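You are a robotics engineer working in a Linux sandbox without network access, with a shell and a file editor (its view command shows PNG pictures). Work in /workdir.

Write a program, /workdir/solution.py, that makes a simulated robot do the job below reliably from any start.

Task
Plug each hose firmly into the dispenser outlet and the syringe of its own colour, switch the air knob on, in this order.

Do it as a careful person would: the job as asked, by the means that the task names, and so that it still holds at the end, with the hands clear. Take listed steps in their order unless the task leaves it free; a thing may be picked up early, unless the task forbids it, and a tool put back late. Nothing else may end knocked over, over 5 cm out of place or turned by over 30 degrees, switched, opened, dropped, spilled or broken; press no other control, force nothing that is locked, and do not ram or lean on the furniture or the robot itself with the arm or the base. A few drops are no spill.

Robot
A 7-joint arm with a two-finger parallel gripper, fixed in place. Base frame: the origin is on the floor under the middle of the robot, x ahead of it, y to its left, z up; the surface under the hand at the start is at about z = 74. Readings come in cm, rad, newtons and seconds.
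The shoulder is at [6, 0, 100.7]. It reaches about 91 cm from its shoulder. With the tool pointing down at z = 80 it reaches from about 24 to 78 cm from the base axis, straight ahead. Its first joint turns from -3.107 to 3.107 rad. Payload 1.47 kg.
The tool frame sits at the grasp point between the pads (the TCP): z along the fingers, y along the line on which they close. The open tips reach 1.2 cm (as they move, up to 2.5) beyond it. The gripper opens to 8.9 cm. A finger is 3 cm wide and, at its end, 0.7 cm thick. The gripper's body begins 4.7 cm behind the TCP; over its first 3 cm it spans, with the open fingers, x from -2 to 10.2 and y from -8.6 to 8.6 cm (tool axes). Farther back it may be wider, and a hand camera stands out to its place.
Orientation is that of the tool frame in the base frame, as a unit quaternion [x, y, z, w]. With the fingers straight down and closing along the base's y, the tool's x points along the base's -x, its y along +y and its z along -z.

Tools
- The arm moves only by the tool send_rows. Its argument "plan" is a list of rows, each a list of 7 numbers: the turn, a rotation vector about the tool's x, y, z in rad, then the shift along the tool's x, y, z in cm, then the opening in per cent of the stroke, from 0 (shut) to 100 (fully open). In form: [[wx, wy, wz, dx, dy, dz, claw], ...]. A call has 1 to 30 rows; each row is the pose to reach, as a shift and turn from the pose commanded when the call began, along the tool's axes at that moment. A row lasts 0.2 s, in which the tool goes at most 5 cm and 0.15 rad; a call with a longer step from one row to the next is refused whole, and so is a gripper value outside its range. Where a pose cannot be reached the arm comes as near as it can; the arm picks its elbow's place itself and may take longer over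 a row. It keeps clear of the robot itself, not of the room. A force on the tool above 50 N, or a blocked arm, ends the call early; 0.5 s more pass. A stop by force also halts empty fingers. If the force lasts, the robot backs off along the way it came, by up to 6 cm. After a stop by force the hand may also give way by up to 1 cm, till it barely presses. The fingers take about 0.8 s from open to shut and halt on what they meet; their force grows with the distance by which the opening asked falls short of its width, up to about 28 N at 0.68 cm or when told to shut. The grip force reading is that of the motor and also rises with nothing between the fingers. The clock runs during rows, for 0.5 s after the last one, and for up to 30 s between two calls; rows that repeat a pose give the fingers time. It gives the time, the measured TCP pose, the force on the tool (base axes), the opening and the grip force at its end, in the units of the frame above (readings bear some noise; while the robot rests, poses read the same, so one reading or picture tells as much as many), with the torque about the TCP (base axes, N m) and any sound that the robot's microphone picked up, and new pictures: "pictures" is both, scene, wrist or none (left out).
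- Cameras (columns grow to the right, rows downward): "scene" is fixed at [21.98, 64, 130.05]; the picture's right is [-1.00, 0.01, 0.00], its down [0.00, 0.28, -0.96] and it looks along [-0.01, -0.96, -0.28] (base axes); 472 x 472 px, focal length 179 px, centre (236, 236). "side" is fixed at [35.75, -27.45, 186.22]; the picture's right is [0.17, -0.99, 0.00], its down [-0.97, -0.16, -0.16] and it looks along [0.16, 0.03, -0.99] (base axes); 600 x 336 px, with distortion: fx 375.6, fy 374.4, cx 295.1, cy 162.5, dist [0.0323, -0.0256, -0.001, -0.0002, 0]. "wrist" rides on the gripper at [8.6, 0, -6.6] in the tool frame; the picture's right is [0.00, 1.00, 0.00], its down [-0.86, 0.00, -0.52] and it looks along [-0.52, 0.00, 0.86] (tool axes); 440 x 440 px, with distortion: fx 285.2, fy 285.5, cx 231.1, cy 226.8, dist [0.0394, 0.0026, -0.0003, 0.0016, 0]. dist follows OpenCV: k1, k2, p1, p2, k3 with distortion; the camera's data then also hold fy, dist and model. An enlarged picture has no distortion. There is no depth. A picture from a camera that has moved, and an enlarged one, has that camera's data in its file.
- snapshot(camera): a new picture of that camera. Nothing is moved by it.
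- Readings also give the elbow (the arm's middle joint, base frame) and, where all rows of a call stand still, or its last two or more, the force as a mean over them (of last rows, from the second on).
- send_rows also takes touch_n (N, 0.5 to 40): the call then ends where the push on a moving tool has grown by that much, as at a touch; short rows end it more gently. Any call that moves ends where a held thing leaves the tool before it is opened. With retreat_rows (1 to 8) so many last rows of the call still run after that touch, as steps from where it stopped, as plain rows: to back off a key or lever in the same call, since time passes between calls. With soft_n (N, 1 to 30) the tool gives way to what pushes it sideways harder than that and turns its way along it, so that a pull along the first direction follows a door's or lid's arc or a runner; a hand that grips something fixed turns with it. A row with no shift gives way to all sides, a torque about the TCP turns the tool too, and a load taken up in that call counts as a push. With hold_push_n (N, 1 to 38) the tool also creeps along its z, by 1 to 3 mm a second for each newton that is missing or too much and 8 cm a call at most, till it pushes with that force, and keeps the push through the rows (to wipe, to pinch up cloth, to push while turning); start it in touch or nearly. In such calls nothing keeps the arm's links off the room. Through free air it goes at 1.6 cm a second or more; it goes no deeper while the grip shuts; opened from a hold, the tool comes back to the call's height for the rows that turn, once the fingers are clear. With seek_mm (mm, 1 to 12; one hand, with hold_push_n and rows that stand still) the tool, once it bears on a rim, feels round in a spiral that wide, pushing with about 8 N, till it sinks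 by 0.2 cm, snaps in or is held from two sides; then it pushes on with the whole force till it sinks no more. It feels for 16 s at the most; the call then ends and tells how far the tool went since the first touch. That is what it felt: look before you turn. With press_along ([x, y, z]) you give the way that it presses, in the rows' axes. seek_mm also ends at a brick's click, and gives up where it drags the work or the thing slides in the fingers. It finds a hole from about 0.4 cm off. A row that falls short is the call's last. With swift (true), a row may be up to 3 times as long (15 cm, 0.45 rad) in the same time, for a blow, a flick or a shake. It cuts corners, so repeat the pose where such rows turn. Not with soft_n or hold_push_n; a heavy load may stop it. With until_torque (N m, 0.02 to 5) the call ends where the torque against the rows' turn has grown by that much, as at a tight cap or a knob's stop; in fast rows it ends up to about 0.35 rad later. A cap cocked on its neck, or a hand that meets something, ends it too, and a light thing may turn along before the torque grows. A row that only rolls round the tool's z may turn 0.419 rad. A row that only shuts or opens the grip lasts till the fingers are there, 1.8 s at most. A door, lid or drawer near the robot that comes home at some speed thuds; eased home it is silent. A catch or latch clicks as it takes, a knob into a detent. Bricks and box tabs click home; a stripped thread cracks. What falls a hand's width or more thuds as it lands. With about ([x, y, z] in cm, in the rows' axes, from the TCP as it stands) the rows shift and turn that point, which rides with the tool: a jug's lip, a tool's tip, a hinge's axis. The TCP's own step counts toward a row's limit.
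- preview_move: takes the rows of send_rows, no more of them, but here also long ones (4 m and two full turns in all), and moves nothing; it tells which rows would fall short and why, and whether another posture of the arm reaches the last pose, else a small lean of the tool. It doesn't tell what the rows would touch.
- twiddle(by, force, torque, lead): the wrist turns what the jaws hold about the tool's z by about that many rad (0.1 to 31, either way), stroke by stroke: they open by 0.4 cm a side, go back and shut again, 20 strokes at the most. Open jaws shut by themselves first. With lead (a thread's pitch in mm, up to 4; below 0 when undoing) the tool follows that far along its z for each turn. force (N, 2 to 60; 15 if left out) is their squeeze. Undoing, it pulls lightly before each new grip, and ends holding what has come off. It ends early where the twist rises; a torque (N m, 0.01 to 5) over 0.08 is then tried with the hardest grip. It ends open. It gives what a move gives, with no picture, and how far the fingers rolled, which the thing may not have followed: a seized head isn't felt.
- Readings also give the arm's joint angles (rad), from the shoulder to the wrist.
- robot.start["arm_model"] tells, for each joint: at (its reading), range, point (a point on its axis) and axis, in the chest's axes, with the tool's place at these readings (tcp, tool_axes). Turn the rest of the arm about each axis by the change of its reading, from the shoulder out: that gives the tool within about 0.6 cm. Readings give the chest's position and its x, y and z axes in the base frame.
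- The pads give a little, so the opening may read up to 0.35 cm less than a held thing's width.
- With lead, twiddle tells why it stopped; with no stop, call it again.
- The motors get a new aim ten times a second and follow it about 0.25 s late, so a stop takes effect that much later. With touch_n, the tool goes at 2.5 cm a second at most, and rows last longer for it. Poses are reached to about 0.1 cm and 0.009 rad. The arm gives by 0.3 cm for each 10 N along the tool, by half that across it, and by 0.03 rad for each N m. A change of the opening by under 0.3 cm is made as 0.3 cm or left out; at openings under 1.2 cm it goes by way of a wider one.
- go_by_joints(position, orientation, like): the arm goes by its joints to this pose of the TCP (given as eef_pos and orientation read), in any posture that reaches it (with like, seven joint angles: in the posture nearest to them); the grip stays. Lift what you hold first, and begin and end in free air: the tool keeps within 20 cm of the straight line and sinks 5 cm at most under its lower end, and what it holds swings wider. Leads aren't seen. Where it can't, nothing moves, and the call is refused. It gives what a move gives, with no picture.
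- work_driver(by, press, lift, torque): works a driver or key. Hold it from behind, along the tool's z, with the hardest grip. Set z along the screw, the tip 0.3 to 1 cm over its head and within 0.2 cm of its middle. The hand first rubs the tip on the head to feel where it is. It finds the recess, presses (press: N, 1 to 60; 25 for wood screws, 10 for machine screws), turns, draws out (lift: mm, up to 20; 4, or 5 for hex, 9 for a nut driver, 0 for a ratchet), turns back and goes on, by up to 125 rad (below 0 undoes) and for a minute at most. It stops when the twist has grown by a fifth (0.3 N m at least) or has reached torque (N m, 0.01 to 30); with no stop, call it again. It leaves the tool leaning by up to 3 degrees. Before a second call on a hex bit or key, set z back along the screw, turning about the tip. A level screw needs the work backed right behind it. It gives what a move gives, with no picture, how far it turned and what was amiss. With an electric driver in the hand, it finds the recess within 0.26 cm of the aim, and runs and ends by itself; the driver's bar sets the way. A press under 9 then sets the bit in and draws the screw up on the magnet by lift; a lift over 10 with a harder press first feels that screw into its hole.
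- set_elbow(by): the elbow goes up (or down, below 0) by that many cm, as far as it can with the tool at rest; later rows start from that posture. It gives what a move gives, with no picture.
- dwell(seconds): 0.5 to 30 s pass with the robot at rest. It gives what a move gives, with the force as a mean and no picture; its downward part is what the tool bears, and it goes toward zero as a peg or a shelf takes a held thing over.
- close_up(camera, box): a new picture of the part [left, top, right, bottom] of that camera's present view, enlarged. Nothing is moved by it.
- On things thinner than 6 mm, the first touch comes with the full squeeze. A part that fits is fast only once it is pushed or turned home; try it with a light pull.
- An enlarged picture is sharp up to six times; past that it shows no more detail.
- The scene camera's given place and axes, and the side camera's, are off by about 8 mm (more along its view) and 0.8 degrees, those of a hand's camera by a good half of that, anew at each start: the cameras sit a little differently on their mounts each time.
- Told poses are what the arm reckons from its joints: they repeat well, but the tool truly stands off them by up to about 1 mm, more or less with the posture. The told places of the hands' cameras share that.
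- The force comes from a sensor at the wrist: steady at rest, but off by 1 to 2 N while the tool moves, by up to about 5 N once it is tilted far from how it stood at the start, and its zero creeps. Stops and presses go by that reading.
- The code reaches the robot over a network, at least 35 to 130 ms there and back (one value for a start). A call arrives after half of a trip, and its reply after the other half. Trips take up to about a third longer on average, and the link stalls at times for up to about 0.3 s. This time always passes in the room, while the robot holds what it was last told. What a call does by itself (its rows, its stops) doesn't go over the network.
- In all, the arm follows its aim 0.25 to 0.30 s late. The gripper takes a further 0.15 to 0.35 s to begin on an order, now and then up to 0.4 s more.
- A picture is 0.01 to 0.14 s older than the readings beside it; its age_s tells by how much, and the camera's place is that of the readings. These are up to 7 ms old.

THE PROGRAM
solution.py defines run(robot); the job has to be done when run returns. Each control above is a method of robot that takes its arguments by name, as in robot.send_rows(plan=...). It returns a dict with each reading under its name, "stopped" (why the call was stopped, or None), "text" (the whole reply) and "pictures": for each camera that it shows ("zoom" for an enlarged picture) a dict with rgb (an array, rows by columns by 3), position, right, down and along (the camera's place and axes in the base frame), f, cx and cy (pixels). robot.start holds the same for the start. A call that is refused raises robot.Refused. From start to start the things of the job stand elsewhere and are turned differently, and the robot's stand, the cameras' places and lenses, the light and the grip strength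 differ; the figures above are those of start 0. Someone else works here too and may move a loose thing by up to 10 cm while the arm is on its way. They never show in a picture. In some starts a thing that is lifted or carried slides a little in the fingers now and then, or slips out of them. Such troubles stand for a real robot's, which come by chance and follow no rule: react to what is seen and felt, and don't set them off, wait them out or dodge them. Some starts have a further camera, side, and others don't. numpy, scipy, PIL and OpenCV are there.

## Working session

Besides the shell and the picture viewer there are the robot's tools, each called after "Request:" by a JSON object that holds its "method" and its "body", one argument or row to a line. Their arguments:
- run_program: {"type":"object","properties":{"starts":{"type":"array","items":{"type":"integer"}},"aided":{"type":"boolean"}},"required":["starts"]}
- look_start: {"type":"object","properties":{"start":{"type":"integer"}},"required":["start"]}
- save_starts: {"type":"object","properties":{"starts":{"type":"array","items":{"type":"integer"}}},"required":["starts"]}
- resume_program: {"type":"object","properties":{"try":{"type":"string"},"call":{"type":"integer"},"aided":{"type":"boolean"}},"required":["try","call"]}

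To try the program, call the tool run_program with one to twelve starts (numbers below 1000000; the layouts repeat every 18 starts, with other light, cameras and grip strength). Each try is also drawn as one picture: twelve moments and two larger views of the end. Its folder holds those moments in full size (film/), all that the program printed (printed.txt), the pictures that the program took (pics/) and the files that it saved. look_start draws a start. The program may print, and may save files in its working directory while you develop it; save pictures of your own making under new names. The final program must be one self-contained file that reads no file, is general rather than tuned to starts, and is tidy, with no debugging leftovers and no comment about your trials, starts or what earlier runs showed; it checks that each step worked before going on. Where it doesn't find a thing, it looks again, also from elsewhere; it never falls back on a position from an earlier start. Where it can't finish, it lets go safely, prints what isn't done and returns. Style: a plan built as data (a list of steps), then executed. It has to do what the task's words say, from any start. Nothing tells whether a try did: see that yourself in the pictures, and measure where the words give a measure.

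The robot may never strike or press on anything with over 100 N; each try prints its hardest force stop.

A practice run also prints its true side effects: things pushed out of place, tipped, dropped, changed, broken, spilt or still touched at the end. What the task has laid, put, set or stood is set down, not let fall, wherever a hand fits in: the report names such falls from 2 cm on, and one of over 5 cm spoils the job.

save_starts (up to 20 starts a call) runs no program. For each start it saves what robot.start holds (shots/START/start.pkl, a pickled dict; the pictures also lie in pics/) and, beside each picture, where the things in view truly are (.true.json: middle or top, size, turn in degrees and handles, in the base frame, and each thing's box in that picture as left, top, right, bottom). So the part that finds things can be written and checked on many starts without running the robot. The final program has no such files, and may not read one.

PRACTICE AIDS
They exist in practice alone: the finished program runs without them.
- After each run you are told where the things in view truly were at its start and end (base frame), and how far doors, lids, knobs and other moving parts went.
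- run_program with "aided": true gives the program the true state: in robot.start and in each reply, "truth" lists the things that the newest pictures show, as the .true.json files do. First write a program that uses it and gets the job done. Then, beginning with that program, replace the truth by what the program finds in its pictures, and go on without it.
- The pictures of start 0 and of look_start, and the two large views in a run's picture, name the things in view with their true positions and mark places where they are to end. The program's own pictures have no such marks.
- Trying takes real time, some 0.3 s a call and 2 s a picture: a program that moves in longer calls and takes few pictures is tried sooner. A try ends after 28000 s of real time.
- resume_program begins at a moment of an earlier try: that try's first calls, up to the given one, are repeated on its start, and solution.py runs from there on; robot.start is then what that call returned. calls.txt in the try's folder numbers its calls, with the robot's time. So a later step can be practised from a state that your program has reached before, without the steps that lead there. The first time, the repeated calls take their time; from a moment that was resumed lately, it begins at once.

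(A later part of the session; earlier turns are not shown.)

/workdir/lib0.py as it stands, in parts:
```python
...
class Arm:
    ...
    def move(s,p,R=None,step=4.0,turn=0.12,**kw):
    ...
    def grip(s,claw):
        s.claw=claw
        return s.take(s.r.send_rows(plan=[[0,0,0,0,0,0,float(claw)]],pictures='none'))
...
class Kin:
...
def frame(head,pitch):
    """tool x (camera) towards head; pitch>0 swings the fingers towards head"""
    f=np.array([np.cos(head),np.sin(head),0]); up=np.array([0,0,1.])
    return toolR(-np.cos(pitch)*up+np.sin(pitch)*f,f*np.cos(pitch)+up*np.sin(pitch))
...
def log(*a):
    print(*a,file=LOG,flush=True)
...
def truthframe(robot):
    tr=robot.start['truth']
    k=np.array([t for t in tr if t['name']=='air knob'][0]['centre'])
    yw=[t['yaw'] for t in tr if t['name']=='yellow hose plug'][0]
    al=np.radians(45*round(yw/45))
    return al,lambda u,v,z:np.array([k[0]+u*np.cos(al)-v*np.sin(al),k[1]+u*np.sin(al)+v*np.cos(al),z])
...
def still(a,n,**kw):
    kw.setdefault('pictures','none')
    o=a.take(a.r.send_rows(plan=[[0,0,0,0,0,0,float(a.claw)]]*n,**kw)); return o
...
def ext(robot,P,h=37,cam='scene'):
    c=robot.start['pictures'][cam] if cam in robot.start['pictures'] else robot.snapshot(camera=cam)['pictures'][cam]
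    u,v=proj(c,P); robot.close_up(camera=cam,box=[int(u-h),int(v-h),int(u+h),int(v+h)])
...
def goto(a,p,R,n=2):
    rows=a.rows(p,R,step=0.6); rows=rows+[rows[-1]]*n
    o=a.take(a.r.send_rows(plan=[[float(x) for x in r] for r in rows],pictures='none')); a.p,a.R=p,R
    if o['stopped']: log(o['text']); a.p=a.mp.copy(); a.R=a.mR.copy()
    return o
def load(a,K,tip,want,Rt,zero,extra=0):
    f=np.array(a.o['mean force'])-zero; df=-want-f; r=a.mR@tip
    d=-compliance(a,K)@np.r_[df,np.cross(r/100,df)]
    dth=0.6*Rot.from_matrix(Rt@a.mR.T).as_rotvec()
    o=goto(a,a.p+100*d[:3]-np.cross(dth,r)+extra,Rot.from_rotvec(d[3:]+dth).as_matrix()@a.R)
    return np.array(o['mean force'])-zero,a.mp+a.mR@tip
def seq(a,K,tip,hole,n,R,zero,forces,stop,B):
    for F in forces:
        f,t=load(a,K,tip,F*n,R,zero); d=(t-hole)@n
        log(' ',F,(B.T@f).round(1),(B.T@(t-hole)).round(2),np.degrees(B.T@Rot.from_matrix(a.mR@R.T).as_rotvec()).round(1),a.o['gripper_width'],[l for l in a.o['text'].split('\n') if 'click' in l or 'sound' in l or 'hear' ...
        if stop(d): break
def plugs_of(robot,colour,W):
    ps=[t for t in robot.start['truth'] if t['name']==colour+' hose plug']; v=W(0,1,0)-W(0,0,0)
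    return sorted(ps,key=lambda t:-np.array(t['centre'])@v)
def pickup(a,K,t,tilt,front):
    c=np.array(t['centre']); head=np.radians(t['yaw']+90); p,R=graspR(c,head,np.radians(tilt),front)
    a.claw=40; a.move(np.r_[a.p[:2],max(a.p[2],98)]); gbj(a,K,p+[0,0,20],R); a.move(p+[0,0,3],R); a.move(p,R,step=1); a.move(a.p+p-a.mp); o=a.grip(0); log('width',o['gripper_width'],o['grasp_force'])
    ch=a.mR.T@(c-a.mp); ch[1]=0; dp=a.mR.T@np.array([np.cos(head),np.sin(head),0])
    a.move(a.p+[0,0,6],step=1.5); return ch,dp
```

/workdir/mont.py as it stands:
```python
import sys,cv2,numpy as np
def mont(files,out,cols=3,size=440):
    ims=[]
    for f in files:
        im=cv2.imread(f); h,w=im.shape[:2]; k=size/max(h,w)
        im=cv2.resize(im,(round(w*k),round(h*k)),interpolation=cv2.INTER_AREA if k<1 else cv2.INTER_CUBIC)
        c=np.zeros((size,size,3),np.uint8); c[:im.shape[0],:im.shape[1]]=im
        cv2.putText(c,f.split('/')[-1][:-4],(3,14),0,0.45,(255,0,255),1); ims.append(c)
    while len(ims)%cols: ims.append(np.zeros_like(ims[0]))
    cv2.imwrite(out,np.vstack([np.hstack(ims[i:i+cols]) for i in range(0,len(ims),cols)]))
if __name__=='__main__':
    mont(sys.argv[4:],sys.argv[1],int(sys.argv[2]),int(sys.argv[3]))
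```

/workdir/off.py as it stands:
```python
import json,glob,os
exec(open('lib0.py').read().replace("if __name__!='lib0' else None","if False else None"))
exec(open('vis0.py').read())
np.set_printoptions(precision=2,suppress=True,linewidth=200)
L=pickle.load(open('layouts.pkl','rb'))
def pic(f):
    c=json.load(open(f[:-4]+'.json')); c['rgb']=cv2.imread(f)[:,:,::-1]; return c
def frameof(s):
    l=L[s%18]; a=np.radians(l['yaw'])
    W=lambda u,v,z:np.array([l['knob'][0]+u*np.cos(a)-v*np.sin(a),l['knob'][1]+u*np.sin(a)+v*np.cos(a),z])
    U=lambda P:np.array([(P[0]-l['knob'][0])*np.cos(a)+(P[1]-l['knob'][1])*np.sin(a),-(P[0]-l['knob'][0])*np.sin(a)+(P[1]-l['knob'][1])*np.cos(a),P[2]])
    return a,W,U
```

Request:
{"method": "run_program", "body": {
  "starts": [0,4,6,11],
  "aided": true
}}

```text
start 0: the program ran to its end; ended at 51 s after 37 calls; force stops 0; side effects: hose yellow a is still touched; picture: runs/010_start0/film.png
truly, at the start (base frame, cm): yellow hose middle [44.5, -17.7, 74.3]; yellow hose plug middle [45.4, 6.5, 74.7], turned -2.0 degrees; yellow hose plug middle [43.7, -41.9, 74.7], turned 178.0 degrees; green hose middle [57.1, -34.7, 74.3]; green hose plug middle [53.9, -10.6, 74.7], turned 8.0 degrees; green hose plug middle [60.4, -58.6, 74.7], turned -172.0 degrees; red hose middle [51.7, -13.8, 74.3]; red hose plug middle [50.0, 10.3, 74.7], turned 4.0 degrees; red hose plug middle [53.3, -38.0, 74.7], turned -176.0 degrees; air knob middle [69.6, -11.1, 84.2], turned to 0.0 degrees (shut 0.0, open 90.0); green bangle middle [47.0, 20.4, 74.4], turned 143.0 degrees; wide blue bangle middle [55.7, 20.4, 74.7], turned 124.0 degrees
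truly, at the end (base frame, cm): yellow hose middle [44.9, -21.9, 74.9]; yellow hose plug middle [62.0, -13.7, 77.0], turned -90.0 degrees; yellow hose plug middle [43.6, -42.1, 74.7], turned -160.0 degrees; green hose middle [57.1, -34.7, 74.3]; green hose plug middle [53.9, -10.6, 74.7], turned 8.0 degrees; green hose plug middle [60.4, -58.6, 74.7], turned -172.0 degrees; red hose middle [51.7, -13.8, 74.3]; red hose plug middle [50.0, 10.3, 74.7], turned 4.0 degrees; red hose plug middle [53.3, -38.0, 74.7], turned -176.0 degrees; air knob middle [69.6, -11.1, 84.2], turned to 0.0 degrees (shut 0.0, open 90.0); wide pink bangle middle [64.4, 20.4, 75.0], turned 107.0 degrees; wide blue bangle middle [55.7, 20.4, 74.7], turned 124.0 degrees; white bangle middle [73.1, 20.4, 74.4], turned 128.0 degrees; green bangle middle [47.0, 20.4, 74.4], turned 143.0 degrees; red bangle middle [64.4, 29.2, 74.4], turned 144.0 degrees; white bangle middle [55.7, 29.2, 74.4], turned 113.0 degrees
truly, parts that move: air knob turns from 0 (shut) to 90 (open) degrees: 0 at the start, 0 to 0 on the way, 0 at the end

start 4: the program ran to its end; ended at 49 s after 36 calls; force stops 0; side effects: hose yellow a is still touched; picture: runs/010_start4/film.png
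truly, at the start (base frame, cm): yellow hose middle [41.4, 20.2, 74.3]; yellow hose plug middle [21.9, 34.6, 74.7], turned 54.0 degrees; yellow hose plug middle [60.9, 5.9, 74.7], turned -126.0 degrees; green hose middle [58.1, 14.2, 74.4]; green hose plug middle [38.4, 28.1, 74.7], turned 49.0 degrees; green hose plug middle [78.2, 0.9, 74.7], turned -126.0 degrees; red hose middle [54.5, 16.4, 74.4]; red hose plug middle [39.1, 34.4, 74.7], turned 43.0 degrees; red hose plug middle [70.8, -1.2, 74.7], turned -138.0 degrees; air knob middle [50.0, 41.4, 84.2], turned to 0.0 degrees (shut 0.0, open 90.0)
truly, at the end (base frame, cm): yellow hose middle [43.8, 17.1, 74.8]; yellow hose plug middle [46.4, 34.3, 77.7], turned -39.0 degrees; yellow hose plug middle [61.0, 5.8, 74.7], turned -108.0 degrees; green hose middle [58.1, 14.2, 74.4]; green hose plug middle [38.3, 28.1, 74.7], turned 49.0 degrees; green hose plug middle [78.2, 0.9, 74.7], turned -126.0 degrees; red hose middle [54.5, 16.4, 74.4]; red hose plug middle [39.1, 34.4, 74.7], turned 43.0 degrees; red hose plug middle [70.8, -1.2, 74.7], turned -138.0 degrees; air knob middle [50.0, 41.4, 84.2], turned to 0.0 degrees (shut 0.0, open 90.0); wide pink bangle middle [24.0, 60.0, 75.0], turned 152.0 degrees; wide blue bangle middle [17.9, 53.8, 74.7], turned 169.0 degrees; white bangle middle [30.2, 66.1, 74.4], turned 173.0 degrees; green bangle middle [11.7, 47.7, 74.4], turned -172.0 degrees; red bangle middle [17.8, 66.2, 74.4], turned -171.0 degrees; white bangle middle [11.7, 60.0, 74.4], turned 158.0 degrees
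truly, parts that move: air knob turns from 0 (shut) to 90 (open) degrees: 0 at the start, 0 to 0 on the way, 0 at the end

start 6: the program ran to its end; ended at 53 s after 37 calls; force stops 0; side effects: hose yellow a is still touched; picture: runs/010_start6/film.png
truly, at the start (base frame, cm): yellow hose middle [57.6, 11.4, 74.4]; yellow hose plug middle [38.5, 26.0, 74.8], turned 49.0 degrees; yellow hose plug middle [76.8, -3.1, 74.7], turned -128.0 degrees; green hose middle [50.5, 19.5, 74.4]; green hose plug middle [32.9, 35.7, 74.7], turned 47.0 degrees; green hose plug middle [68.5, 4.0, 74.7], turned -125.0 degrees; red hose middle [62.7, 21.6, 74.3]; red hose plug middle [43.9, 36.7, 74.7], turned 54.0 degrees; red hose plug middle [83.2, 8.3, 74.7], turned -126.0 degrees; air knob middle [53.5, 44.9, 84.2], turned to 0.0 degrees (shut 0.0, open 90.0)
truly, at the end (base frame, cm): yellow hose middle [56.6, 17.1, 75.1]; yellow hose plug middle [50.1, 37.9, 77.8], turned -48.0 degrees; yellow hose plug middle [73.4, -0.3, 74.7], turned -127.0 degrees; green hose middle [50.8, 20.0, 74.4]; green hose plug middle [32.9, 35.7, 74.7], turned 48.0 degrees; green hose plug middle [68.4, 4.0, 74.8], turned -134.0 degrees; red hose middle [62.7, 21.6, 74.3]; red hose plug middle [43.9, 36.7, 74.7], turned 54.0 degrees; red hose plug middle [83.2, 8.3, 74.7], turned -126.0 degrees; air knob middle [53.5, 44.9, 84.2], turned to 0.0 degrees (shut 0.0, open 90.0); wide pink bangle middle [27.6, 63.5, 75.0], turned 152.0 degrees; wide blue bangle middle [21.4, 57.3, 74.7], turned 169.0 degrees; white bangle middle [33.7, 69.6, 74.4], turned 173.0 degrees; green bangle middle [15.3, 51.2, 74.4], turned -172.0 degrees; red bangle middle [21.4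, 69.7, 74.4], turned -171.0 degrees; white bangle middle [15.2, 63.6, 74.4], turned 158.0 degrees
truly, parts that move: air knob turns from 0 (shut) to 90 (open) degrees: 0 at the start, 0 to 0 on the way, 0 at the end

start 11: the program ran to its end; ended at 50 s after 35 calls; force stops 0; side effects: hose yellow a is still touched; picture: runs/010_start11/film.png
truly, at the start (base frame, cm): yellow hose middle [29.5, 18.3, 74.3]; yellow hose plug middle [11.5, 34.5, 74.7], turned 48.0 degrees; yellow hose plug middle [47.6, 2.1, 74.7], turned -132.0 degrees; green hose middle [44.7, 19.7, 74.3]; green hose plug middle [30.8, 39.5, 74.7], turned 35.0 degrees; green hose plug middle [58.7, -0.1, 74.7], turned -145.0 degrees; red hose middle [43.2, 22.8, 74.4]; red hose plug middle [25.4, 39.1, 74.7], turned 49.0 degrees; red hose plug middle [61.5, 6.8, 74.7], turned -133.0 degrees; air knob middle [42.9, 41.4, 84.2], turned to 0.0 degrees (shut 0.0, open 90.0)
truly, at the end (base frame, cm): yellow hose middle [33.6, 16.4, 74.9]; yellow hose plug middle [39.3, 34.3, 77.4], turned -43.0 degrees; yellow hose plug middle [47.7, 2.0, 74.7], turned -112.0 degrees; green hose middle [44.7, 19.7, 74.3]; green hose plug middle [30.8, 39.5, 74.7], turned 35.0 degrees; green hose plug middle [58.7, -0.1, 74.7], turned -145.0 degrees; red hose middle [43.2, 22.8, 74.4]; red hose plug middle [25.4, 39.1, 74.7], turned 49.0 degrees; red hose plug middle [61.5, 6.8, 74.7], turned -133.0 degrees; air knob middle [42.9, 41.4, 84.2], turned to 0.0 degrees (shut 0.0, open 90.0); wide pink bangle middle [17.0, 60.0, 75.0], turned 152.0 degrees; wide blue bangle middle [10.8, 53.8, 74.7], turned 169.0 degrees; green bangle middle [4.7, 47.7, 74.4], turned -172.0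 degrees
truly, parts that move: air knob turns from 0 (shut) to 90 (open) degrees: 0 at the start, 0 to 0 on the way, 0 at the end
```

```bash
cd /workdir; for s in 0 4 6 11; do echo == $s; grep -v want runs/010_start$s/log.txt; done
```

```text
== 0
[0.033, -0.251, -0.005, 2.314, 0.237, 1.077, -1.618] None [ 0.01 -0.   -0.05]
width 1.67 28.0
yellow push
  3 [-2.4 -0.  -1.2] [ 0.06  0.   -0.02] [ 0.1 -0.1 -0.1] 1.67 
  6 [-4.4 -0.9 -1.5] [ 0.11  0.01 -0.02] [-0.  -0.1  0.2] 1.67 
  9 [-7.2 -0.3 -0.4] [ 0.19  0.01 -0.02] [-0.2  0.1  0.1] 1.67 
  12 [-9.7 -0.2 -1.5] [ 0.23  0.   -0.02] [-0.1  0.1 -0.1] 1.67 
  15 [-12.2   0.2  -1. ] [ 0.39 -0.   -0.01] [-0.  -0.4  0.2] 1.67 
  18 [-16.5  -0.4  -1. ] [ 0.43  0.   -0.  ] [-0.   0.1  0.1] 1.67 
  20 [-19.1   0.1  -0.1] [ 0.45  0.02 -0.03] [ 0.3 -0.2 -0.2] 1.67 
  22 [-20.5  -1.   -0.7] [ 0.47  0.02 -0.03] [-0.2 -0.2 -0.1] 1.67 
  24 [-23.9   0.2  -0.4] [ 0.49 -0.   -0.02] [-0.1  0.1 -0. ] 1.67 
  26 [-24.6   0.4  -0.2] [ 0.5  -0.   -0.01] [-0.1  0.1 -0. ] 1.67 
  28 [-27.3  -0.2  -0.7] [ 0.54  0.   -0.02] [ 0.2 -0.3  0. ] 1.67 
  30 [-20.   -1.2  -4.7] [ 0.99  0.02 -0.  ] [-0.2 -0.6  0.1] 1.67 ['heard: snap']
  32 [-30.5  -0.9  -0.8] [ 1.01  0.02 -0.04] [-0.1 -0.1 -0. ] 1.67 
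  34 [-31.1  -0.2  -1.2] [ 1.06  0.05 -0.04] [-0.4  0.1  0.1] 1.67 
pull
  10 [-12.5   0.1   1.6] [ 1.07  0.04 -0.03] [ 0.  -0.2  0. ] 1.67 
  0 [-2.6  1.1  1.2] [ 1.07  0.04 -0.03] [ 0.1 -0.2  0. ] 1.67 
  -3 [ 4.  -0.4  0.1] [ 1.07  0.04 -0.03] [-0.  -0.2  0.1] 1.67 
  -6 [ 5.2  0.5 -0.6] [ 1.06  0.03 -0.03] [-0.1  0.2 -0.4] 1.67 
  -9 [9.2 0.2 1.1] [ 1.06  0.03 -0.03] [ 0.2 -0.   0. ] 1.67 
  -12 [12.  -0.2  0.1] [ 1.05  0.03 -0.04] [ 0.2 -0.1  0. ] 1.67 
  -15 [14.4 -0.5 -0.7] [ 1.05  0.04 -0.03] [-0.   0.1  0.3] 1.67 
  -18 [16.6  0.6  0.9] [ 0.96  0.02 -0.02] [-0.3  0.1 -0.1] 1.67 
  -21 [16.8  0.5  2. ] [ 0.82  0.01 -0.02] [-0.   0.2  0.1] 1.67 
  -24 [1.2 0.2 1.1] [-0.69 -0.22 -1.06] [ 0.7  2.6 -0.5] 1.49 ['heard: pop']
== 4
[1.03, -0.316, -0.03, 2.374, 0.227, 1.084, -1.623] None [-0.02 -0.02 -0.06]
width 1.67 27.7
yellow push
  3 [-2.3  0.1 -0.8] [ 0.04 -0.    0.03] [-0.1 -0.2 -0.1] 1.67 
  6 [-4.9 -0.1 -1.1] [ 0.11 -0.01  0.02] [-0.1 -0.  -0.2] 1.67 
  9 [-7.2  0.6 -0.3] [ 0.18 -0.02  0.02] [-0.1  0.3 -0.1] 1.67 
  12 [-9.7  0.1 -1.1] [ 0.28 -0.01  0.03] [-0.1 -0.4 -0.1] 1.67 
  15 [-13.1  -0.3  -1.1] [ 0.33 -0.01  0.03] [-0.1  0.  -0.2] 1.67 
  18 [-15.   -0.1  -1.8] [0.41 0.   0.02] [ 0.1 -0.3  0.2] 1.67 
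  20 [-19.2   0.2   0.6] [ 0.45 -0.01  0.02] [ 0.1 -0.1  0.2] 1.67 
  22 [-21.1  -0.4  -0.4] [ 0.48 -0.01  0.02] [-0.1 -0.3 -0.1] 1.67 
  24 [-22.7   0.3  -0.2] [ 0.49 -0.01  0.02] [0.1 0.  0. ] 1.67 
  26 [-19.6  -0.5  -2.8] [ 0.85 -0.06  0.09] [-0.1 -0.4 -0.2] 1.67 ['heard: snap']
  28 [-25.3   0.   -1.8] [ 0.91 -0.04  0.08] [-0.  -0.  -0.1] 1.67 
  30 [-28.   -0.2  -1.5] [ 0.98 -0.02  0.02] [ 0.1 -0.5  0.1] 1.67 
  32 [-28.9   0.3  -2. ] [ 1.11 -0.05 -0.04] [-0.  -0.3  0.2] 1.67 
pull
  10 [-10.5  -0.7  -0.4] [ 1.11 -0.06 -0.06] [ 0.2  0.1 -0.2] 1.67 
  0 [0.7 0.1 0.9] [ 1.11 -0.05 -0.06] [ 0.1 -0.1 -0.1] 1.67 
  -3 [4.5 0.7 1.3] [ 1.1  -0.05 -0.07] [0.  0.1 0. ] 1.67 
  -6 [ 5.5 -0.3  0.7] [ 1.12 -0.06 -0.06] [-0.  -0.2 -0.2] 1.67 
  -9 [ 9.   0.1 -0.4] [ 1.1  -0.05 -0.06] [-0.   0.1  0.4] 1.67 
  -12 [10.6 -0.3  1. ] [ 1.1  -0.06 -0.07] [ 0.1  0.2 -0.2] 1.67 
  -15 [15.   0.2  0.1] [ 1.1  -0.06 -0.06] [ 0.1 -0.2 -0.1] 1.67 
  -18 [15.5 -0.4  1.4] [ 0.98 -0.05 -0.06] [-0.1  0.4 -0.1] 1.67 
  -21 [15.7  0.4  2.4] [ 0.79 -0.02 -0.09] [-0.   0.2  0. ] 1.67 
  -24 [-0.3  0.1  0.3] [-0.59 -0.09 -0.91] [-0.   2.3  0.1] 1.57 ['heard: pop']
== 6
[0.452, -0.122, 0.091, 2.168, 0.23, 1.169, -1.979] None [ 0.01  0.03 -0.03]
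width 1.67 27.7
yellow push
  3 [-1.4 -0.3 -2.1] [ 0.11 -0.02  0.03] [-0.1 -0.3 -0.1] 1.67 
  6 [-3.9  0.  -1.6] [ 0.17 -0.05  0.06] [-0.2 -0.1 -0.1] 1.67 
  9 [-7.5  0.  -0. ] [ 0.3  -0.05  0.04] [-0.1  0.1  0. ] 1.67 
  12 [-8.3  0.  -2. ] [ 0.38 -0.05  0.05] [-0.2 -0.1 -0.1] 1.67 
  15 [-12.6  -0.2  -1.7] [ 0.48 -0.03  0.04] [ 0.1 -0.2  0.5] 1.67 
  18 [-16.9  -0.5   0.1] [ 0.54 -0.02  0.04] [ 0.  -0.3 -0.2] 1.67 
  20 [-18.7   0.1  -0.9] [ 0.57 -0.02  0.04] [ 0.3 -0.  -0.2] 1.67 
  22 [-13.2  -0.1  -3.8] [ 0.9  -0.03  0.03] [-0.2 -0.5  0.3] 1.67 ['heard: snap']
  24 [-22.5  -0.   -0.5] [ 0.98 -0.05  0.03] [-0.1 -0.4 -0.2] 1.67 
  26 [-24.3   0.2  -1. ] [ 0.98 -0.03  0.02] [-0.1 -0.3 -0.1] 1.67 
  28 [-28.1  -0.3  -0.7] [ 0.99 -0.04  0.02] [-0. -0.  0.] 1.67 
  30 [-30.4   0.7   0.2] [ 1.   -0.03  0.01] [0.1 0.2 0.1] 1.67 
  32 [-32.1  -0.2   1.1] [ 1.01 -0.04  0.  ] [ 0.2  0.1 -0.2] 1.67 
  34 [-32.7  -0.1  -1.1] [ 1.02 -0.04  0.  ] [-0.2  0.2  0. ] 1.67 
  36 [-32.9   0.   -0.9] [ 1.09 -0.04  0.04] [-0.1 -0.3 -0.1] 1.67 
pull
  10 [-11.9   0.    0.3] [ 1.1  -0.03  0.03] [ 0.1  0.  -0.1] 1.67 
  0 [-0.8 -0.1  1.8] [ 1.09 -0.03  0.04] [0.  0.1 0. ] 1.67 
  -3 [ 5.  -0.2  0.7] [ 1.09 -0.04  0.03] [-0. -0.  0.] 1.67 
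  -6 [ 5.4 -0.3  0.6] [ 1.09 -0.04  0.03] [-0. -0.  0.] 1.67 
  -9 [8.9 0.4 0.1] [ 1.09 -0.04  0.03] [-0. -0.  0.] 1.67 
  -12 [10.4  0.4  0.6] [ 1.08 -0.04  0.02] [-0.  -0.1  0.1] 1.67 
  -15 [13.3 -0.5  0.5] [ 1.02 -0.03  0.03] [-0.1 -0.   0.2] 1.67 
  -18 [14.   0.6  2.4] [ 0.85 -0.03  0.03] [ 0.4  0.4 -0.2] 1.67 
  -21 [ 0.8 -0.1  0.7] [-0.38 -0.15 -0.78] [-0.1  1.9 -0.2] 1.67 ['heard: pop']
== 11
[1.346, -0.508, -0.063, 2.541, 0.185, 1.025, -1.208] None [-0.05  0.01  0.  ]
width 1.68 27.7
yellow push
  3 [-2.2 -0.8 -2.5] [ 0.08 -0.08 -0.04] [-0.2 -0.1 -0.1] 1.68 
  6 [-3.5 -0.5 -1.5] [ 0.15 -0.06 -0.04] [ 0.3 -0.1 -0.6] 1.68 
  9 [-6.5  0.4 -1.7] [ 0.27 -0.08 -0.02] [0.  0.1 0. ] 1.68 
  12 [-9.2 -0.4 -1.8] [ 0.37 -0.09 -0.03] [-0.1 -0.2  0.1] 1.68 
  15 [-12.5   0.5  -2. ] [ 0.43 -0.08 -0.05] [ 0.3 -0.2  0.2] 1.68 
  18 [-16.5  -0.6   0.1] [ 0.52 -0.07 -0.03] [-0.1 -0.3 -0.3] 1.68 
  20 [-13.    0.3  -4.4] [ 0.85 -0.09 -0.04] [ 0.  -0.3 -0.1] 1.68 ['heard: snap']
  22 [-18.4   0.2  -1.7] [ 0.93 -0.07 -0.05] [-0.  -0.3  0. ] 1.68 
  24 [-23.3   0.4  -0.6] [ 0.94 -0.07 -0.06] [-0.1 -0.4  0.1] 1.68 
  26 [-26.    0.1   0.5] [ 0.96 -0.07 -0.09] [-0.2 -0.2  0.1] 1.68 
  28 [-27.3  -0.2  -0.5] [ 0.97 -0.08 -0.11] [-0.   0.2  0. ] 1.68 
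  30 [-28.7   0.3  -0.3] [ 0.97 -0.07 -0.1 ] [0.  0.1 0. ] 1.68 
  32 [-29.5   0.   -1.4] [ 1.08 -0.07 -0.07] [ 0.2 -0.4  0.1] 1.68 
pull
  10 [-12.8  -1.    1.2] [ 1.09 -0.07 -0.08] [0.  0.1 0. ] 1.68 
  0 [0.1 0.2 2.3] [ 1.09 -0.08 -0.08] [ 0.1  0.1 -0.3] 1.68 
  -3 [ 5.2  1.  -0.5] [ 1.08 -0.06 -0.09] [-0.2  0.   0.3] 1.68 
  -6 [ 6.  -0.3 -0.8] [ 1.08 -0.08 -0.08] [-0.  -0.1 -0.3] 1.68 
  -9 [ 6.5 -0.3  1.6] [ 1.08 -0.07 -0.09] [0.1 0.2 0. ] 1.68 
  -12 [12.9  0.4 -0.4] [ 1.05 -0.06 -0.09] [ 0.2 -0.   0.1] 1.68 
  -15 [12.8 -0.1  1.2] [ 0.97 -0.09 -0.09] [-0.2 -0.1 -0.1] 1.68 
  -18 [13.1 -0.4  2.3] [ 0.76 -0.1  -0.07] [-0.2  0.  -0.1] 1.68 
  -21 [0.9 0.3 1. ] [-0.61 -0.09 -1.  ] [0.1 2.8 0.3] 1.47 ['heard: pop']
```

```bash
cd /workdir; cat > t11.py <<'E'
exec(open('off.py').read())
for s in range(18):
    a,W,U=frameof(s); st=pickle.load(open(f'shots/{s}/start.pkl','rb')); R=Rot.from_quat(st['orientation']).as_matrix(); e=np.array(st['eef_pos'])
    c=W(-12,-14,74)
    print(s,np.degrees(a),e,U(e).round(0),'az',np.degrees(np.arctan2(e[1],e[0]-6)).round(0),'station az',np.degrees(np.arctan2(c[1],c[0]-6)).round(0),'r',np.hypot(c[1],c[0]-6).round(0),'head',np.degrees(np.arctan2(R[1,0],R[0,0])).round(0),'z',R[:,2].round(1),np.array(st['joint angles']).round(1),'scene',U(st['pictures']['scene']['position']).round(0),'side',U(st['pictures']['side']['position']).round(0) if 'side' in st['pictures'] else '')
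print(st.keys())
E
python t11.py
```

```text
0 0.0 [ 38.1    2.31 111.73] [-31.  13. 112.] az 4.0 station az -26.0 r 57.0 head -180.0 z [ 0. -0. -1.] [-1.5 -1.   0.8  2.   0.7  1.9  2.4] scene [-48.  75. 130.] side [-34. -16. 186.]
1 45.0 [ 15.82  44.42 114.74] [-22.  11. 115.] az 78.0 station az 44.0 r 48.0 head 180.0 z [ 0.  0. -1.] [ 1.3 -0.   0.   1.6  0.   1.6 -1.8] scene [  9.   9. 145.] side [ -7. -44. 178.]
2 45.0 [ 39.08   2.73 115.59] [-35. -25. 116.] az 5.0 station az 32.0 r 50.0 head 180.0 z [ 0. -0. -1.] [ 1.2 -0.7 -0.7  1.9 -0.4  1.8 -2.6] scene [ -3.  31. 146.] side [-29. -36. 177.]
3 0.0 [ 35.85 -29.27 110.75] [-34. -18. 111.] az -44.0 station az -26.0 r 57.0 head -180.0 z [-0. -0. -1.] [-0.5 -0.2 -0.3  1.8 -0.1  1.5  2.4] scene [-64.  75. 146.] side [-32. -47. 175.]
4 45.0 [ 39.75   8.37 110.58] [-31. -16. 111.] az 14.0 station az 27.0 r 51.0 head 180.0 z [ 0. -0. -1.] [ 1.2 -0.6 -0.7  2.  -0.4  1.6 -2.5] scene [-95. -33. 130.] side [-30. -31. 183.]
5 45.0 [ 32.68  32.83 112.73] [-18.  11. 113.] az 51.0 station az 22.0 r 53.0 head 180.0 z [ 0.  0. -1.] [ 0.9 -0.2  0.   1.8  0.   1.5 -2.3] scene [-95. -28. 130.] side [-28. -10. 186.]
6 45.0 [ 39.09  -2.22 112.54] [-44. -23. 113.] az -4.0 station az 28.0 r 56.0 head 180.0 z [ 0.  0. -1.] [-1.4 -0.8  0.8  2.   0.6  1.8  2.4] scene [-100.  -33.  130.] side [-30.  -7. 180.]
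7 90.0 [ -7.92  38.35 119.13] [-26.  19. 119.] az 110.0 station az 70.0 r 56.0 head 180.0 z [ 0.  0. -1.] [ 1.9 -0.2  0.   1.6  0.   1.7 -1.2] scene [  0. -28. 146.] side [-28.  -5. 186.]
8 45.0 [ 40.12 -17.85 112.31] [-49. -30. 112.] az -28.0 station az 22.0 r 53.0 head 180.0 z [ 0.  0. -1.] [-0.6 -0.3  0.1  1.9  0.   1.5  2.6] scene [-106.  -38.  146.] side [-35. -32. 181.]
9 45.0 [ 39.88  23.48 119.64] [-25.  -6. 120.] az 35.0 station az 28.0 r 56.0 head 180.0 z [ 0.  0. -1.] [ 0.6 -0.1  0.   1.5  0.   1.8 -2.5] scene [-19.  25. 145.] side [ -9.   9. 178.]
10 0.0 [ 32.89 -19.23 114.56] [-22. -28. 115.] az -36.0 station az -8.0 r 37.0 head 180.0 z [ 0. -0. -1.] [-0.6 -0.5  0.   2.   0.   1.6  2.5] scene [-49.  55. 130.] side [ -5.  12. 176.]
11 45.0 [ 37.4    9.68 110.9 ] [-26. -19. 111.] az 17.0 station az 31.0 r 45.0 head 180.0 z [ 0.  0. -1.] [ 1.3 -0.7 -0.6  2.1 -0.4  1.6 -2.4] scene [  1.  31. 130.] side [-14.  -5. 180.]
12 45.0 [ 28.15  36.73 119.32] [-19.  -3. 119.] az 59.0 station az 44.0 r 48.0 head -180.0 z [-0. -0. -1.] [ 1.  -0.1  0.   1.5  0.   1.8 -2.1] scene [  9.   8. 146.] side [ -5.  10. 177.]
13 45.0 [ 41.05  -5.18 120.18] [-39. -32. 120.] az -8.0 station az 32.0 r 50.0 head 180.0 z [-0. -0. -1.] [-1.7 -0.7  0.8  1.6  0.6  2.   2.4] scene [-15.  43. 130.] side [-29. -29. 183.]
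14 45.0 [ 41.72   7.2  114.56] [-25. -18. 115.] az 11.0 station az 25.0 r 46.0 head 180.0 z [ 0.  0. -1.] [ 1.2 -0.5 -0.7  1.9 -0.3  1.7 -2.6] scene [-21.  37. 130.] side [-15.  -9. 183.]
15 45.0 [ 42.65   9.6  113.77] [-23. -27. 114.] az 15.0 station az 37.0 r 44.0 head 180.0 z [-0.  0. -1.] [ 1.2 -0.4 -0.7  1.9 -0.3  1.6 -2.6] scene [-10.  38. 146.] side [-29.  12. 177.]
16 45.0 [ 38.89   4.67 117.5 ] [-34. -13. 118.] az 8.0 station az 22.0 r 53.0 head 180.0 z [ 0.  0. -1.] [ 1.2 -0.6 -0.6  1.8 -0.4  1.8 -2.6] scene [-26.  42. 130.] side [-28. -27. 182.]
17 45.0 [ 35.27  17.65 110.59] [-27. -16. 111.] az 31.0 station az 38.0 r 49.0 head -180.0 z [ 0.  0. -1.] [ 1.  -0.5 -0.3  2.1 -0.2  1.5 -2.4] scene [-25.  27. 130.] side [-12.  -5. 185.]
dict_keys(['stopped', 'text', 'clock', 'eef_pos', 'orientation', 'wrist_force', 'ft_torque', 'gripper_width', 'grasp_force', 'joint angles', 'elbow', 'chest position', 'chest axes', 'pictures', 'arm_model'])
```

```bash
cd /workdir; cat > e1.py <<'E'
def run(robot):
    a=Arm(robot); K=Kin(robot.start); al,W=truthframe(robot); B=Rot.from_rotvec([0,0,al]).as_matrix(); n=B[:,0]; r=np.radians
    colour,v='yellow',-2.37; right=plugs_of(robot,colour,W)[1]
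    ch,dp=pickup(a,K,plugs_of(robot,colour,W)[0],12,0.9); tip=ch+2.25*dp
    hole=W(-4.56,v,78.53); R=frame(al,r(12)); pre=hole-0.4*n-R@tip
    a.move(pre-8*n+[0,0,2],R); a.move(pre,R,step=1.5)
    for off in ((0,.15,0),(0,.22,0),(0,.3,0),(0,-.22,0),(0,0,.22),(0,0,-.22),(0,0,-.3),(0,0,0)):
        p=pre+B@off; a.move(p,R,step=0.5); a.move(a.p+p-a.mp); zero=np.array(still(a,3)['mean force'])
        goto(a,a.p+0.45*n,a.R); log(off)
        seq(a,K,tip,hole,n,R,zero,[4,8,11,13],lambda d:d>1.05,B)
        if off!=(0,0,0): a.move(p,R,step=0.3)
    log(list(a.o.keys()))
    seq(a,K,tip,hole,n,R,zero,[17,20,20,8,0,0],lambda d:d>1.05,B)
    t=a.mp+a.mR@tip; a.grip(35); ext(robot,hole,25); a.move(a.p+[0,0,2.5]); robot.close_up(camera='wrist',box=[170,170,290,290]); ext(robot,hole,25)
    R0=frame(al,0); sh=t-3.6*n; p=sh-1.75*n+[0,0,2.5-0.9]
    a.move(p+[0,0,3]-n,R0); a.move(p,R0,step=1,pictures='wrist'); o=a.grip(0); log('width',o['gripper_width'],o['grasp_force']); robot.close_up(camera='wrist',box=[170,200,290,320]); ext(robot,hole,25)
    zero=np.array(still(a,3)['mean force']); tip=a.mR.T@(t-a.mp)
    seq(a,K,tip,hole,n,R0,zero,[4,8,12,16,20,24,28,31,34,37,40,20,0],lambda d:d>2.05,B); robot.close_up(camera='wrist',box=[170,200,290,320]); ext(robot,hole,25)
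    a.grip(35); a.move(a.p+[0,0,8])
    ch,dp=pickup(a,K,right,45,1.1); tip=ch+2.25*dp; n=np.array([0,0,-1.])
    hole=W(-4.55,-33.95,88.45); R=frame(al+r(-170),r(-45)); pre=hole-0.4*n-R@tip
    a.move(W(-22,-25,92),frame(al+r(-110),r(15))); a.move(W(-18,-28,95),frame(al+r(-150),r(-20))); a.move(pre+[0,0,4],R,pictures='both'); log(a.o['joint angles'])
    a.move(pre,R,step=1.5); a.move(a.p+pre-a.mp,pictures='wrist'); robot.close_up(camera='wrist',box=[170,170,290,290]); zero=np.array(still(a,3)['mean force'])
    goto(a,a.p+0.45*n,a.R)
    seq(a,K,tip,hole,n,R,zero,[4,8,12,16,19,22,25,28,31,34,36],lambda d:d>0.8,B); robot.close_up(camera='wrist',box=[170,170,290,290])
    seq(a,K,tip,hole,n,R,zero,[10,0,-4,-7,0],lambda d:d<0.3,B)
    a.grip(40); a.move(a.p-a.R[:,2]*10,step=1,pictures='both'); a.move(a.p-a.R[:,2]*5+B@[-3,0,0],step=1,pictures='both')
E
cat lib0.py e1.py > solution.py
```

```text
(no output)
```

Request:
{"method": "run_program", "body": {
  "starts": [0],
  "aided": true
}}

```text
start 0: the program ran to its end; ended at 171 s after 138 calls; force stops 0; side effects: none; picture: runs/011_start0/film.png
truly, at the start (base frame, cm): yellow hose middle [44.5, -17.7, 74.3]; yellow hose plug middle [45.4, 6.5, 74.7], turned -2.0 degrees; yellow hose plug middle [43.7, -41.9, 74.7], turned 178.0 degrees; green hose middle [57.1, -34.7, 74.3]; green hose plug middle [53.9, -10.6, 74.7], turned 8.0 degrees; green hose plug middle [60.4, -58.6, 74.7], turned -172.0 degrees; red hose middle [51.7, -13.8, 74.3]; red hose plug middle [50.0, 10.3, 74.7], turned 4.0 degrees; red hose plug middle [53.3, -38.0, 74.7], turned -176.0 degrees; air knob middle [69.6, -11.1, 84.2], turned to 0.0 degrees (shut 0.0, open 90.0); green bangle middle [47.0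, 20.4, 74.4], turned 143.0 degrees; wide blue bangle middle [55.7, 20.4, 74.7], turned 124.0 degrees
truly, at the end (base frame, cm): yellow hose middle [61.0, -32.0, 80.5]; yellow hose plug middle [63.0, -11.0, 74.7], turned -15.0 degrees; yellow hose plug middle [68.7, -46.9, 84.3], turned 143.0 degrees; green hose middle [57.1, -34.7, 74.3]; green hose plug middle [53.9, -10.6, 74.7], turned 7.0 degrees; green hose plug middle [60.4, -58.6, 74.7], turned -172.0 degrees; red hose middle [51.7, -13.8, 74.3]; red hose plug middle [50.0, 10.3, 74.7], turned 4.0 degrees; red hose plug middle [53.3, -38.0, 74.7], turned -176.0 degrees; air knob middle [69.6, -11.1, 84.2], turned to 0.0 degrees (shut 0.0, open 90.0)
truly, parts that move: air knob turns from 0 (shut) to 90 (open) degrees: 0 at the start, 0 to 0 on the way, 0 at the end
```

```bash
cd /workdir; grep -v want runs/011_start0/log.txt | cut -c1-130; ls runs/011_start0/pics/*.png | xargs -n1 basename | tr '\n' ' '
```

```text
[0.033, -0.251, -0.005, 2.314, 0.237, 1.077, -1.618] None [ 0.01 -0.   -0.05]
width 1.67 28.0
(0, 0.15, 0)
  4 [-3.  -1.6 -1.3] [0.05 0.02 0.01] [-0.2  0.1 -0.1] 1.67 
  8 [-5.7 -1.  -2. ] [ 0.14  0.02 -0.02] [-0.1 -0.1  0.2] 1.67 
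  11 [-8.4 -0.2 -0.7] [0.2  0.01 0.01] [-0.  -0.3  0.1] 1.67 
  13 [-11.5   0.   -0.1] [ 0.26  0.   -0.03] [-0.   0.1  0.1] 1.67 
(0, 0.22, 0)
  4 [-2.1 -1.6 -0.2] [0.1  0.2  0.04] [-0.2 -0.  -0.1] 1.67 
  8 [-6.4 -1.2 -1. ] [0.19 0.04 0.04] [ 0.  -0.1  0. ] 1.73 
  11 [-9.  -0.9 -1.2] [0.23 0.04 0.04] [ 0.  -0.1 -0.2] 1.73 
  13 [-11.2   0.3   0.2] [0.26 0.03 0.05] [ 0.1  0.1 -0.1] 1.73 
(0, 0.3, 0)
  4 [-2.8 -2.3 -0.7] [0.08 0.02 0.1 ] [-0.3 -0.2 -0.4] 1.67 
  8 [-5.  -0.3 -1.6] [0.15 0.03 0.08] [-0.2 -0.   0.1] 1.67 
  11 [-8.7 -0.5 -0.6] [0.23 0.03 0.07] [-0.1 -0.2 -0. ] 1.67 
  13 [-10.9  -0.5  -1.6] [0.29 0.04 0.07] [ 0.1 -0.1  0.4] 1.67 
(0, -0.22, 0)
  4 [-3.7  1.9  0.5] [ 0.11 -0.01  0.06] [ 0.1 -0.2  0.5] 1.67 
  8 [-6.6  0.1  0.2] [ 0.2  -0.01  0.07] [ 0.1 -0.3  0. ] 1.67 
  11 [-8.6 -0.7 -1. ] [ 0.24 -0.    0.07] [ 0.1  0.1 -0.2] 1.67 
  13 [-11.6   0.4  -1.3] [0.3  0.02 0.06] [-0.3 -0.1  0.2] 1.67 
(0, 0, 0.22)
  4 [-2.7 -0.4 -0.5] [ 0.09 -0.01  0.25] [0.3 0.1 0. ] 1.67 
  8 [-5.3 -0.5 -1.8] [ 0.17 -0.01  0.28] [-0.2  0.2 -0.1] 1.67 
  11 [-8.9 -0.  -0.7] [ 0.26 -0.    0.24] [-0.1 -0.4  0.3] 1.67 
  13 [-11.6  -0.3  -0.3] [ 0.29 -0.01  0.23] [-0.  -0.1  0.1] 1.67 
(0, 0, -0.22)
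  4 [-3.4  0.1 -0.8] [ 0.07 -0.02 -0.19] [ 0.  -0.1 -0.2] 1.67 
  8 [-8.8 -0.4  1.3] [ 0.05 -0.03 -0.2 ] [0.1 0.2 0.1] 1.67 
  11 [-9.3 -0.1 -1.4] [ 0.06 -0.05 -0.2 ] [-0.3 -0.2 -0.1] 1.67 
  13 [-13.7  -0.1   0.8] [ 0.05 -0.05 -0.21] [ 0.  -0.1 -0.1] 1.67 
(0, 0, -0.3)
  4 [-3.5 -0.3  0.5] [ 0.07  0.03 -0.32] [0.  0.1 0. ] 1.67 
  8 [-7.8 -0.1 -0.3] [ 0.07  0.03 -0.32] [-0.   0.1  0.3] 1.67 
  11 [-9.4 -0.  -0.8] [ 0.07  0.03 -0.32] [0.1 0.1 0.1] 1.67 
  13 [-12.6  -0.   -0.8] [ 0.06  0.03 -0.32] [-0.3 -0.1 -0.3] 1.67 
(0, 0, 0)
  4 [-3.   0.2  0.2] [ 0.07 -0.06 -0.01] [-0.2  0.2 -0. ] 1.67 
  8 [-8.6 -0.8 -0.2] [ 0.07 -0.05  0.  ] [ 0.2 -0.1  0.4] 1.67 
  11 [-9.7 -0.1 -0.6] [ 0.07 -0.05 -0.  ] [ 0.3  0.1 -0.2] 1.67 
  13 [-13.2   0.1  -0.7] [ 0.07 -0.04  0.  ] [-0.1 -0.   0.1] 1.67 
['stopped', 'text', 'clock', 'eef_pos', 'orientation', 'wrist_force', 'mean force', 'ft_torque', 'gripper_width', 'grasp_force', '
  17 [-16.2   0.5  -0.2] [ 0.07 -0.04  0.  ] [-0.   0.3  0.1] 1.67 
  20 [-20.9   0.    1.3] [ 0.08 -0.07  0.01] [ 0.  -0.2 -0.2] 1.67 
  20 [-19.   -0.5  -1.3] [ 0.08 -0.06  0.02] [-0.2 -0.  -0. ] 1.67 
  8 [-9.5 -0.3  1.1] [ 0.08 -0.06  0.02] [ 0.  -0.1  0. ] 1.67 
  0 [-0.8  0.1  0.1] [ 0.09 -0.12  0.03] [-0.  -0.1  0.1] 1.67 
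  0 [-0.2 -0.1  0.2] [ 0.09 -0.11  0.03] [-0.  -0.1  0.1] 1.67 
width 0.0 22.2
  4 [-0.3  0.1 -0.1] [ 0.33 -0.02  0.19] [-0.3 -0.2  0.1] 0.0 
  8 [ 0.  -0.1 -0.3] [0.8  0.09 0.5 ] [-0.2 -0.7  0.1] 0.0 
  12 [-0.   0.  -0.1] [1.5  0.21 1.02] [-0.1 -1.5  0.3] 0.0 
  16 [-0.1  0.   0.3] [2.45 0.38 1.69] [-0.1 -1.9  0.3] 0.0 
[-0.49, 0.047, -0.162, 2.171, -1.054, 0.712, 1.716] None [-0.07 -0.02 -0.01]
width 1.76 27.8
[-0.929, 0.635, 0.148, 1.381, 0.792, 0.827, 1.672]
  4 [-0.5 -0.1  4. ] [ 0.1  -0.02  0.44] [-0.2 -0.4 -0.3] 1.51 
  8 [-0.2  0.3  8.1] [ 0.09 -0.02  0.44] [-0.1 -0.1  0.2] 1.51 
  12 [-0.2  0.1 12.4] [ 0.09 -0.02  0.43] [-0.1 -0.2  0.1] 1.51 
  16 [-0.8  0.2 16.7] [ 0.08 -0.05  0.44] [0.1 0.3 0.1] 1.51 
  19 [-0.5  0.2 18.5] [ 0.05 -0.06  0.43] [ 0.1  0.2 -0. ] 1.51 
  22 [-1.7  1.  22.2] [-0.04 -0.06  0.41] [ 0.1 -0.1  0.2] 1.51 
  25 [-3.4  1.  25.5] [-0.24 -0.16  0.35] [ 0.1  0.2 -0.4] 1.51 
  28 [-5.5  1.2 27.8] [-0.57 -0.27  0.18] [ 0.2  0.8 -0.1] 1.51 
clock: 158.3
eef_pos: [61.26, -45.59, 89.62]
orientation: [-0.073, 0.93, 0.046, 0.357]
wrist_force: [-1.4, 0.3, 0.2]
mean force: [-7.85, -1.19, 11.57]
ft_torque: [-0.01, -0.09, 0.05]
gripper_width: 0.0
grasp_force: 22.5
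joint angles: [-0.929, 0.705, 0.136, 1.433, 0.812, 0.778, 1.613]
elbow: [20.31, -17.92, 119.6]
joints allow a turn about the tool's z of: [1.571, -5.585]
chest position: [0.0, -0.01, 100.7]
chest axes: [[1.0, 0.0, 0.0], [0.0, 1.0, 0.0], [0.0, 0.0, 1.0]]
stopped in row 4: the held thing left the tool; the commanded pose is now the measured one
  31 [-7.4 -1.1 11.7] [-1.69 -0.04 -2.92] [ 1.4  3.1 -0.2] 0.0 
  10 [ 0.2 -0.1  0.1] [-2.2  -0.53 -2.91] [ 0.6  1.9 -0.6] 0.0 
  0 [ 0.2 -0.2  0.1] [-2.24 -0.56 -2.87] [ 0.1  0.8 -0.1] 0.0 
  -4 [-0.1 -0.2 -0. ] [-2.1  -0.69 -2.45] [ 0.  -0.1 -0.2] 0.0 
  -7 [ 0.2 -0.3 -0. ] [-2.   -0.87 -1.64] [-0.4 -0.8 -0.1] 0.0 
  0 [-0.1  0.  -0.1] [-2.04 -0.88 -1.65] [-0.5 -0.1 -0.1] 0.0 
000_scene.png 000_side.png 000_wrist.png 108_zoom.png 110_zoom.png 111_zoom.png 113_wrist.png 115_zoom.png 116_zoom.png 123_zoom.png 124_zoom.png 139_scene.png 139_wrist.png 141_wrist.png 142_zoom.png 155_zoom.png 163_scene.png 163_wrist.png 164_scene.png 164_wrist.png 
```

```bash
cd /workdir; P=runs/011_start0/pics; python mont.py v/a.png 3 440 $P/139_wrist.png $P/141_wrist.png $P/142_zoom.png $P/139_scene.png $P/163_wrist.png $P/111_zoom.png; sed -n 1,12p runs/011_start0/calls.txt; grep -n "" runs/011_start0/calls.txt | sed -n '88,138p' | cut -d: -f2 | tr '\n' ';'
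```

```text
1 1.8 s send_rows
2 7.0 s go_by_joints
3 8.7 s send_rows
4 10.3 s send_rows
5 11.2 s send_rows
6 12.6 s send_rows
7 14.2 s send_rows
8 17.5 s send_rows
9 19.4 s send_rows
10 20.4 s send_rows
11 21.4 s send_rows
12 22.5 s send_rows
88 110.8 s close_up;89 111.7 s send_rows;90 111.8 s close_up;91 111.8 s close_up;92 113.0 s send_rows;93 114.5 s send_rows;94 115.9 s send_rows;95 115.9 s close_up;96 116.0 s close_up;97 117.1 s send_rows;98 118.3 s send_rows;99 119.4 s send_rows;100 120.8 s send_rows;101 122.1 s send_rows;102 122.2 s close_up;103 122.2 s close_up;104 123.6 s send_rows;105 124.7 s send_rows;106 126.1 s send_rows;107 129.1 s go_by_joints;108 130.9 s send_rows;109 132.4 s send_rows;110 133.4 s send_rows;111 134.7 s send_rows;112 136.5 s send_rows;113 138.4 s send_rows;114 140.8 s send_rows;115 142.6 s send_rows;116 143.9 s send_rows;117 144.9 s send_rows;118 144.9 s close_up;119 146.1 s send_rows;120 147.2 s send_rows;121 148.4 s send_rows;122 149.6 s send_rows;123 150.7 s send_rows;124 151.8 s send_rows;125 153.0 s send_rows;126 154.2 s send_rows;127 155.3 s send_rows;128 156.5 s send_rows;129 158.3 s send_rows;130 158.3 s close_up;131 159.7 s send_rows;132 160.8 s send_rows;133 162.0 s send_rows;134 163.3 s send_rows;135 164.5 s send_rows;136 165.9 s send_rows;137 168.6 s send_rows;138 171.0 s send_rows;
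```

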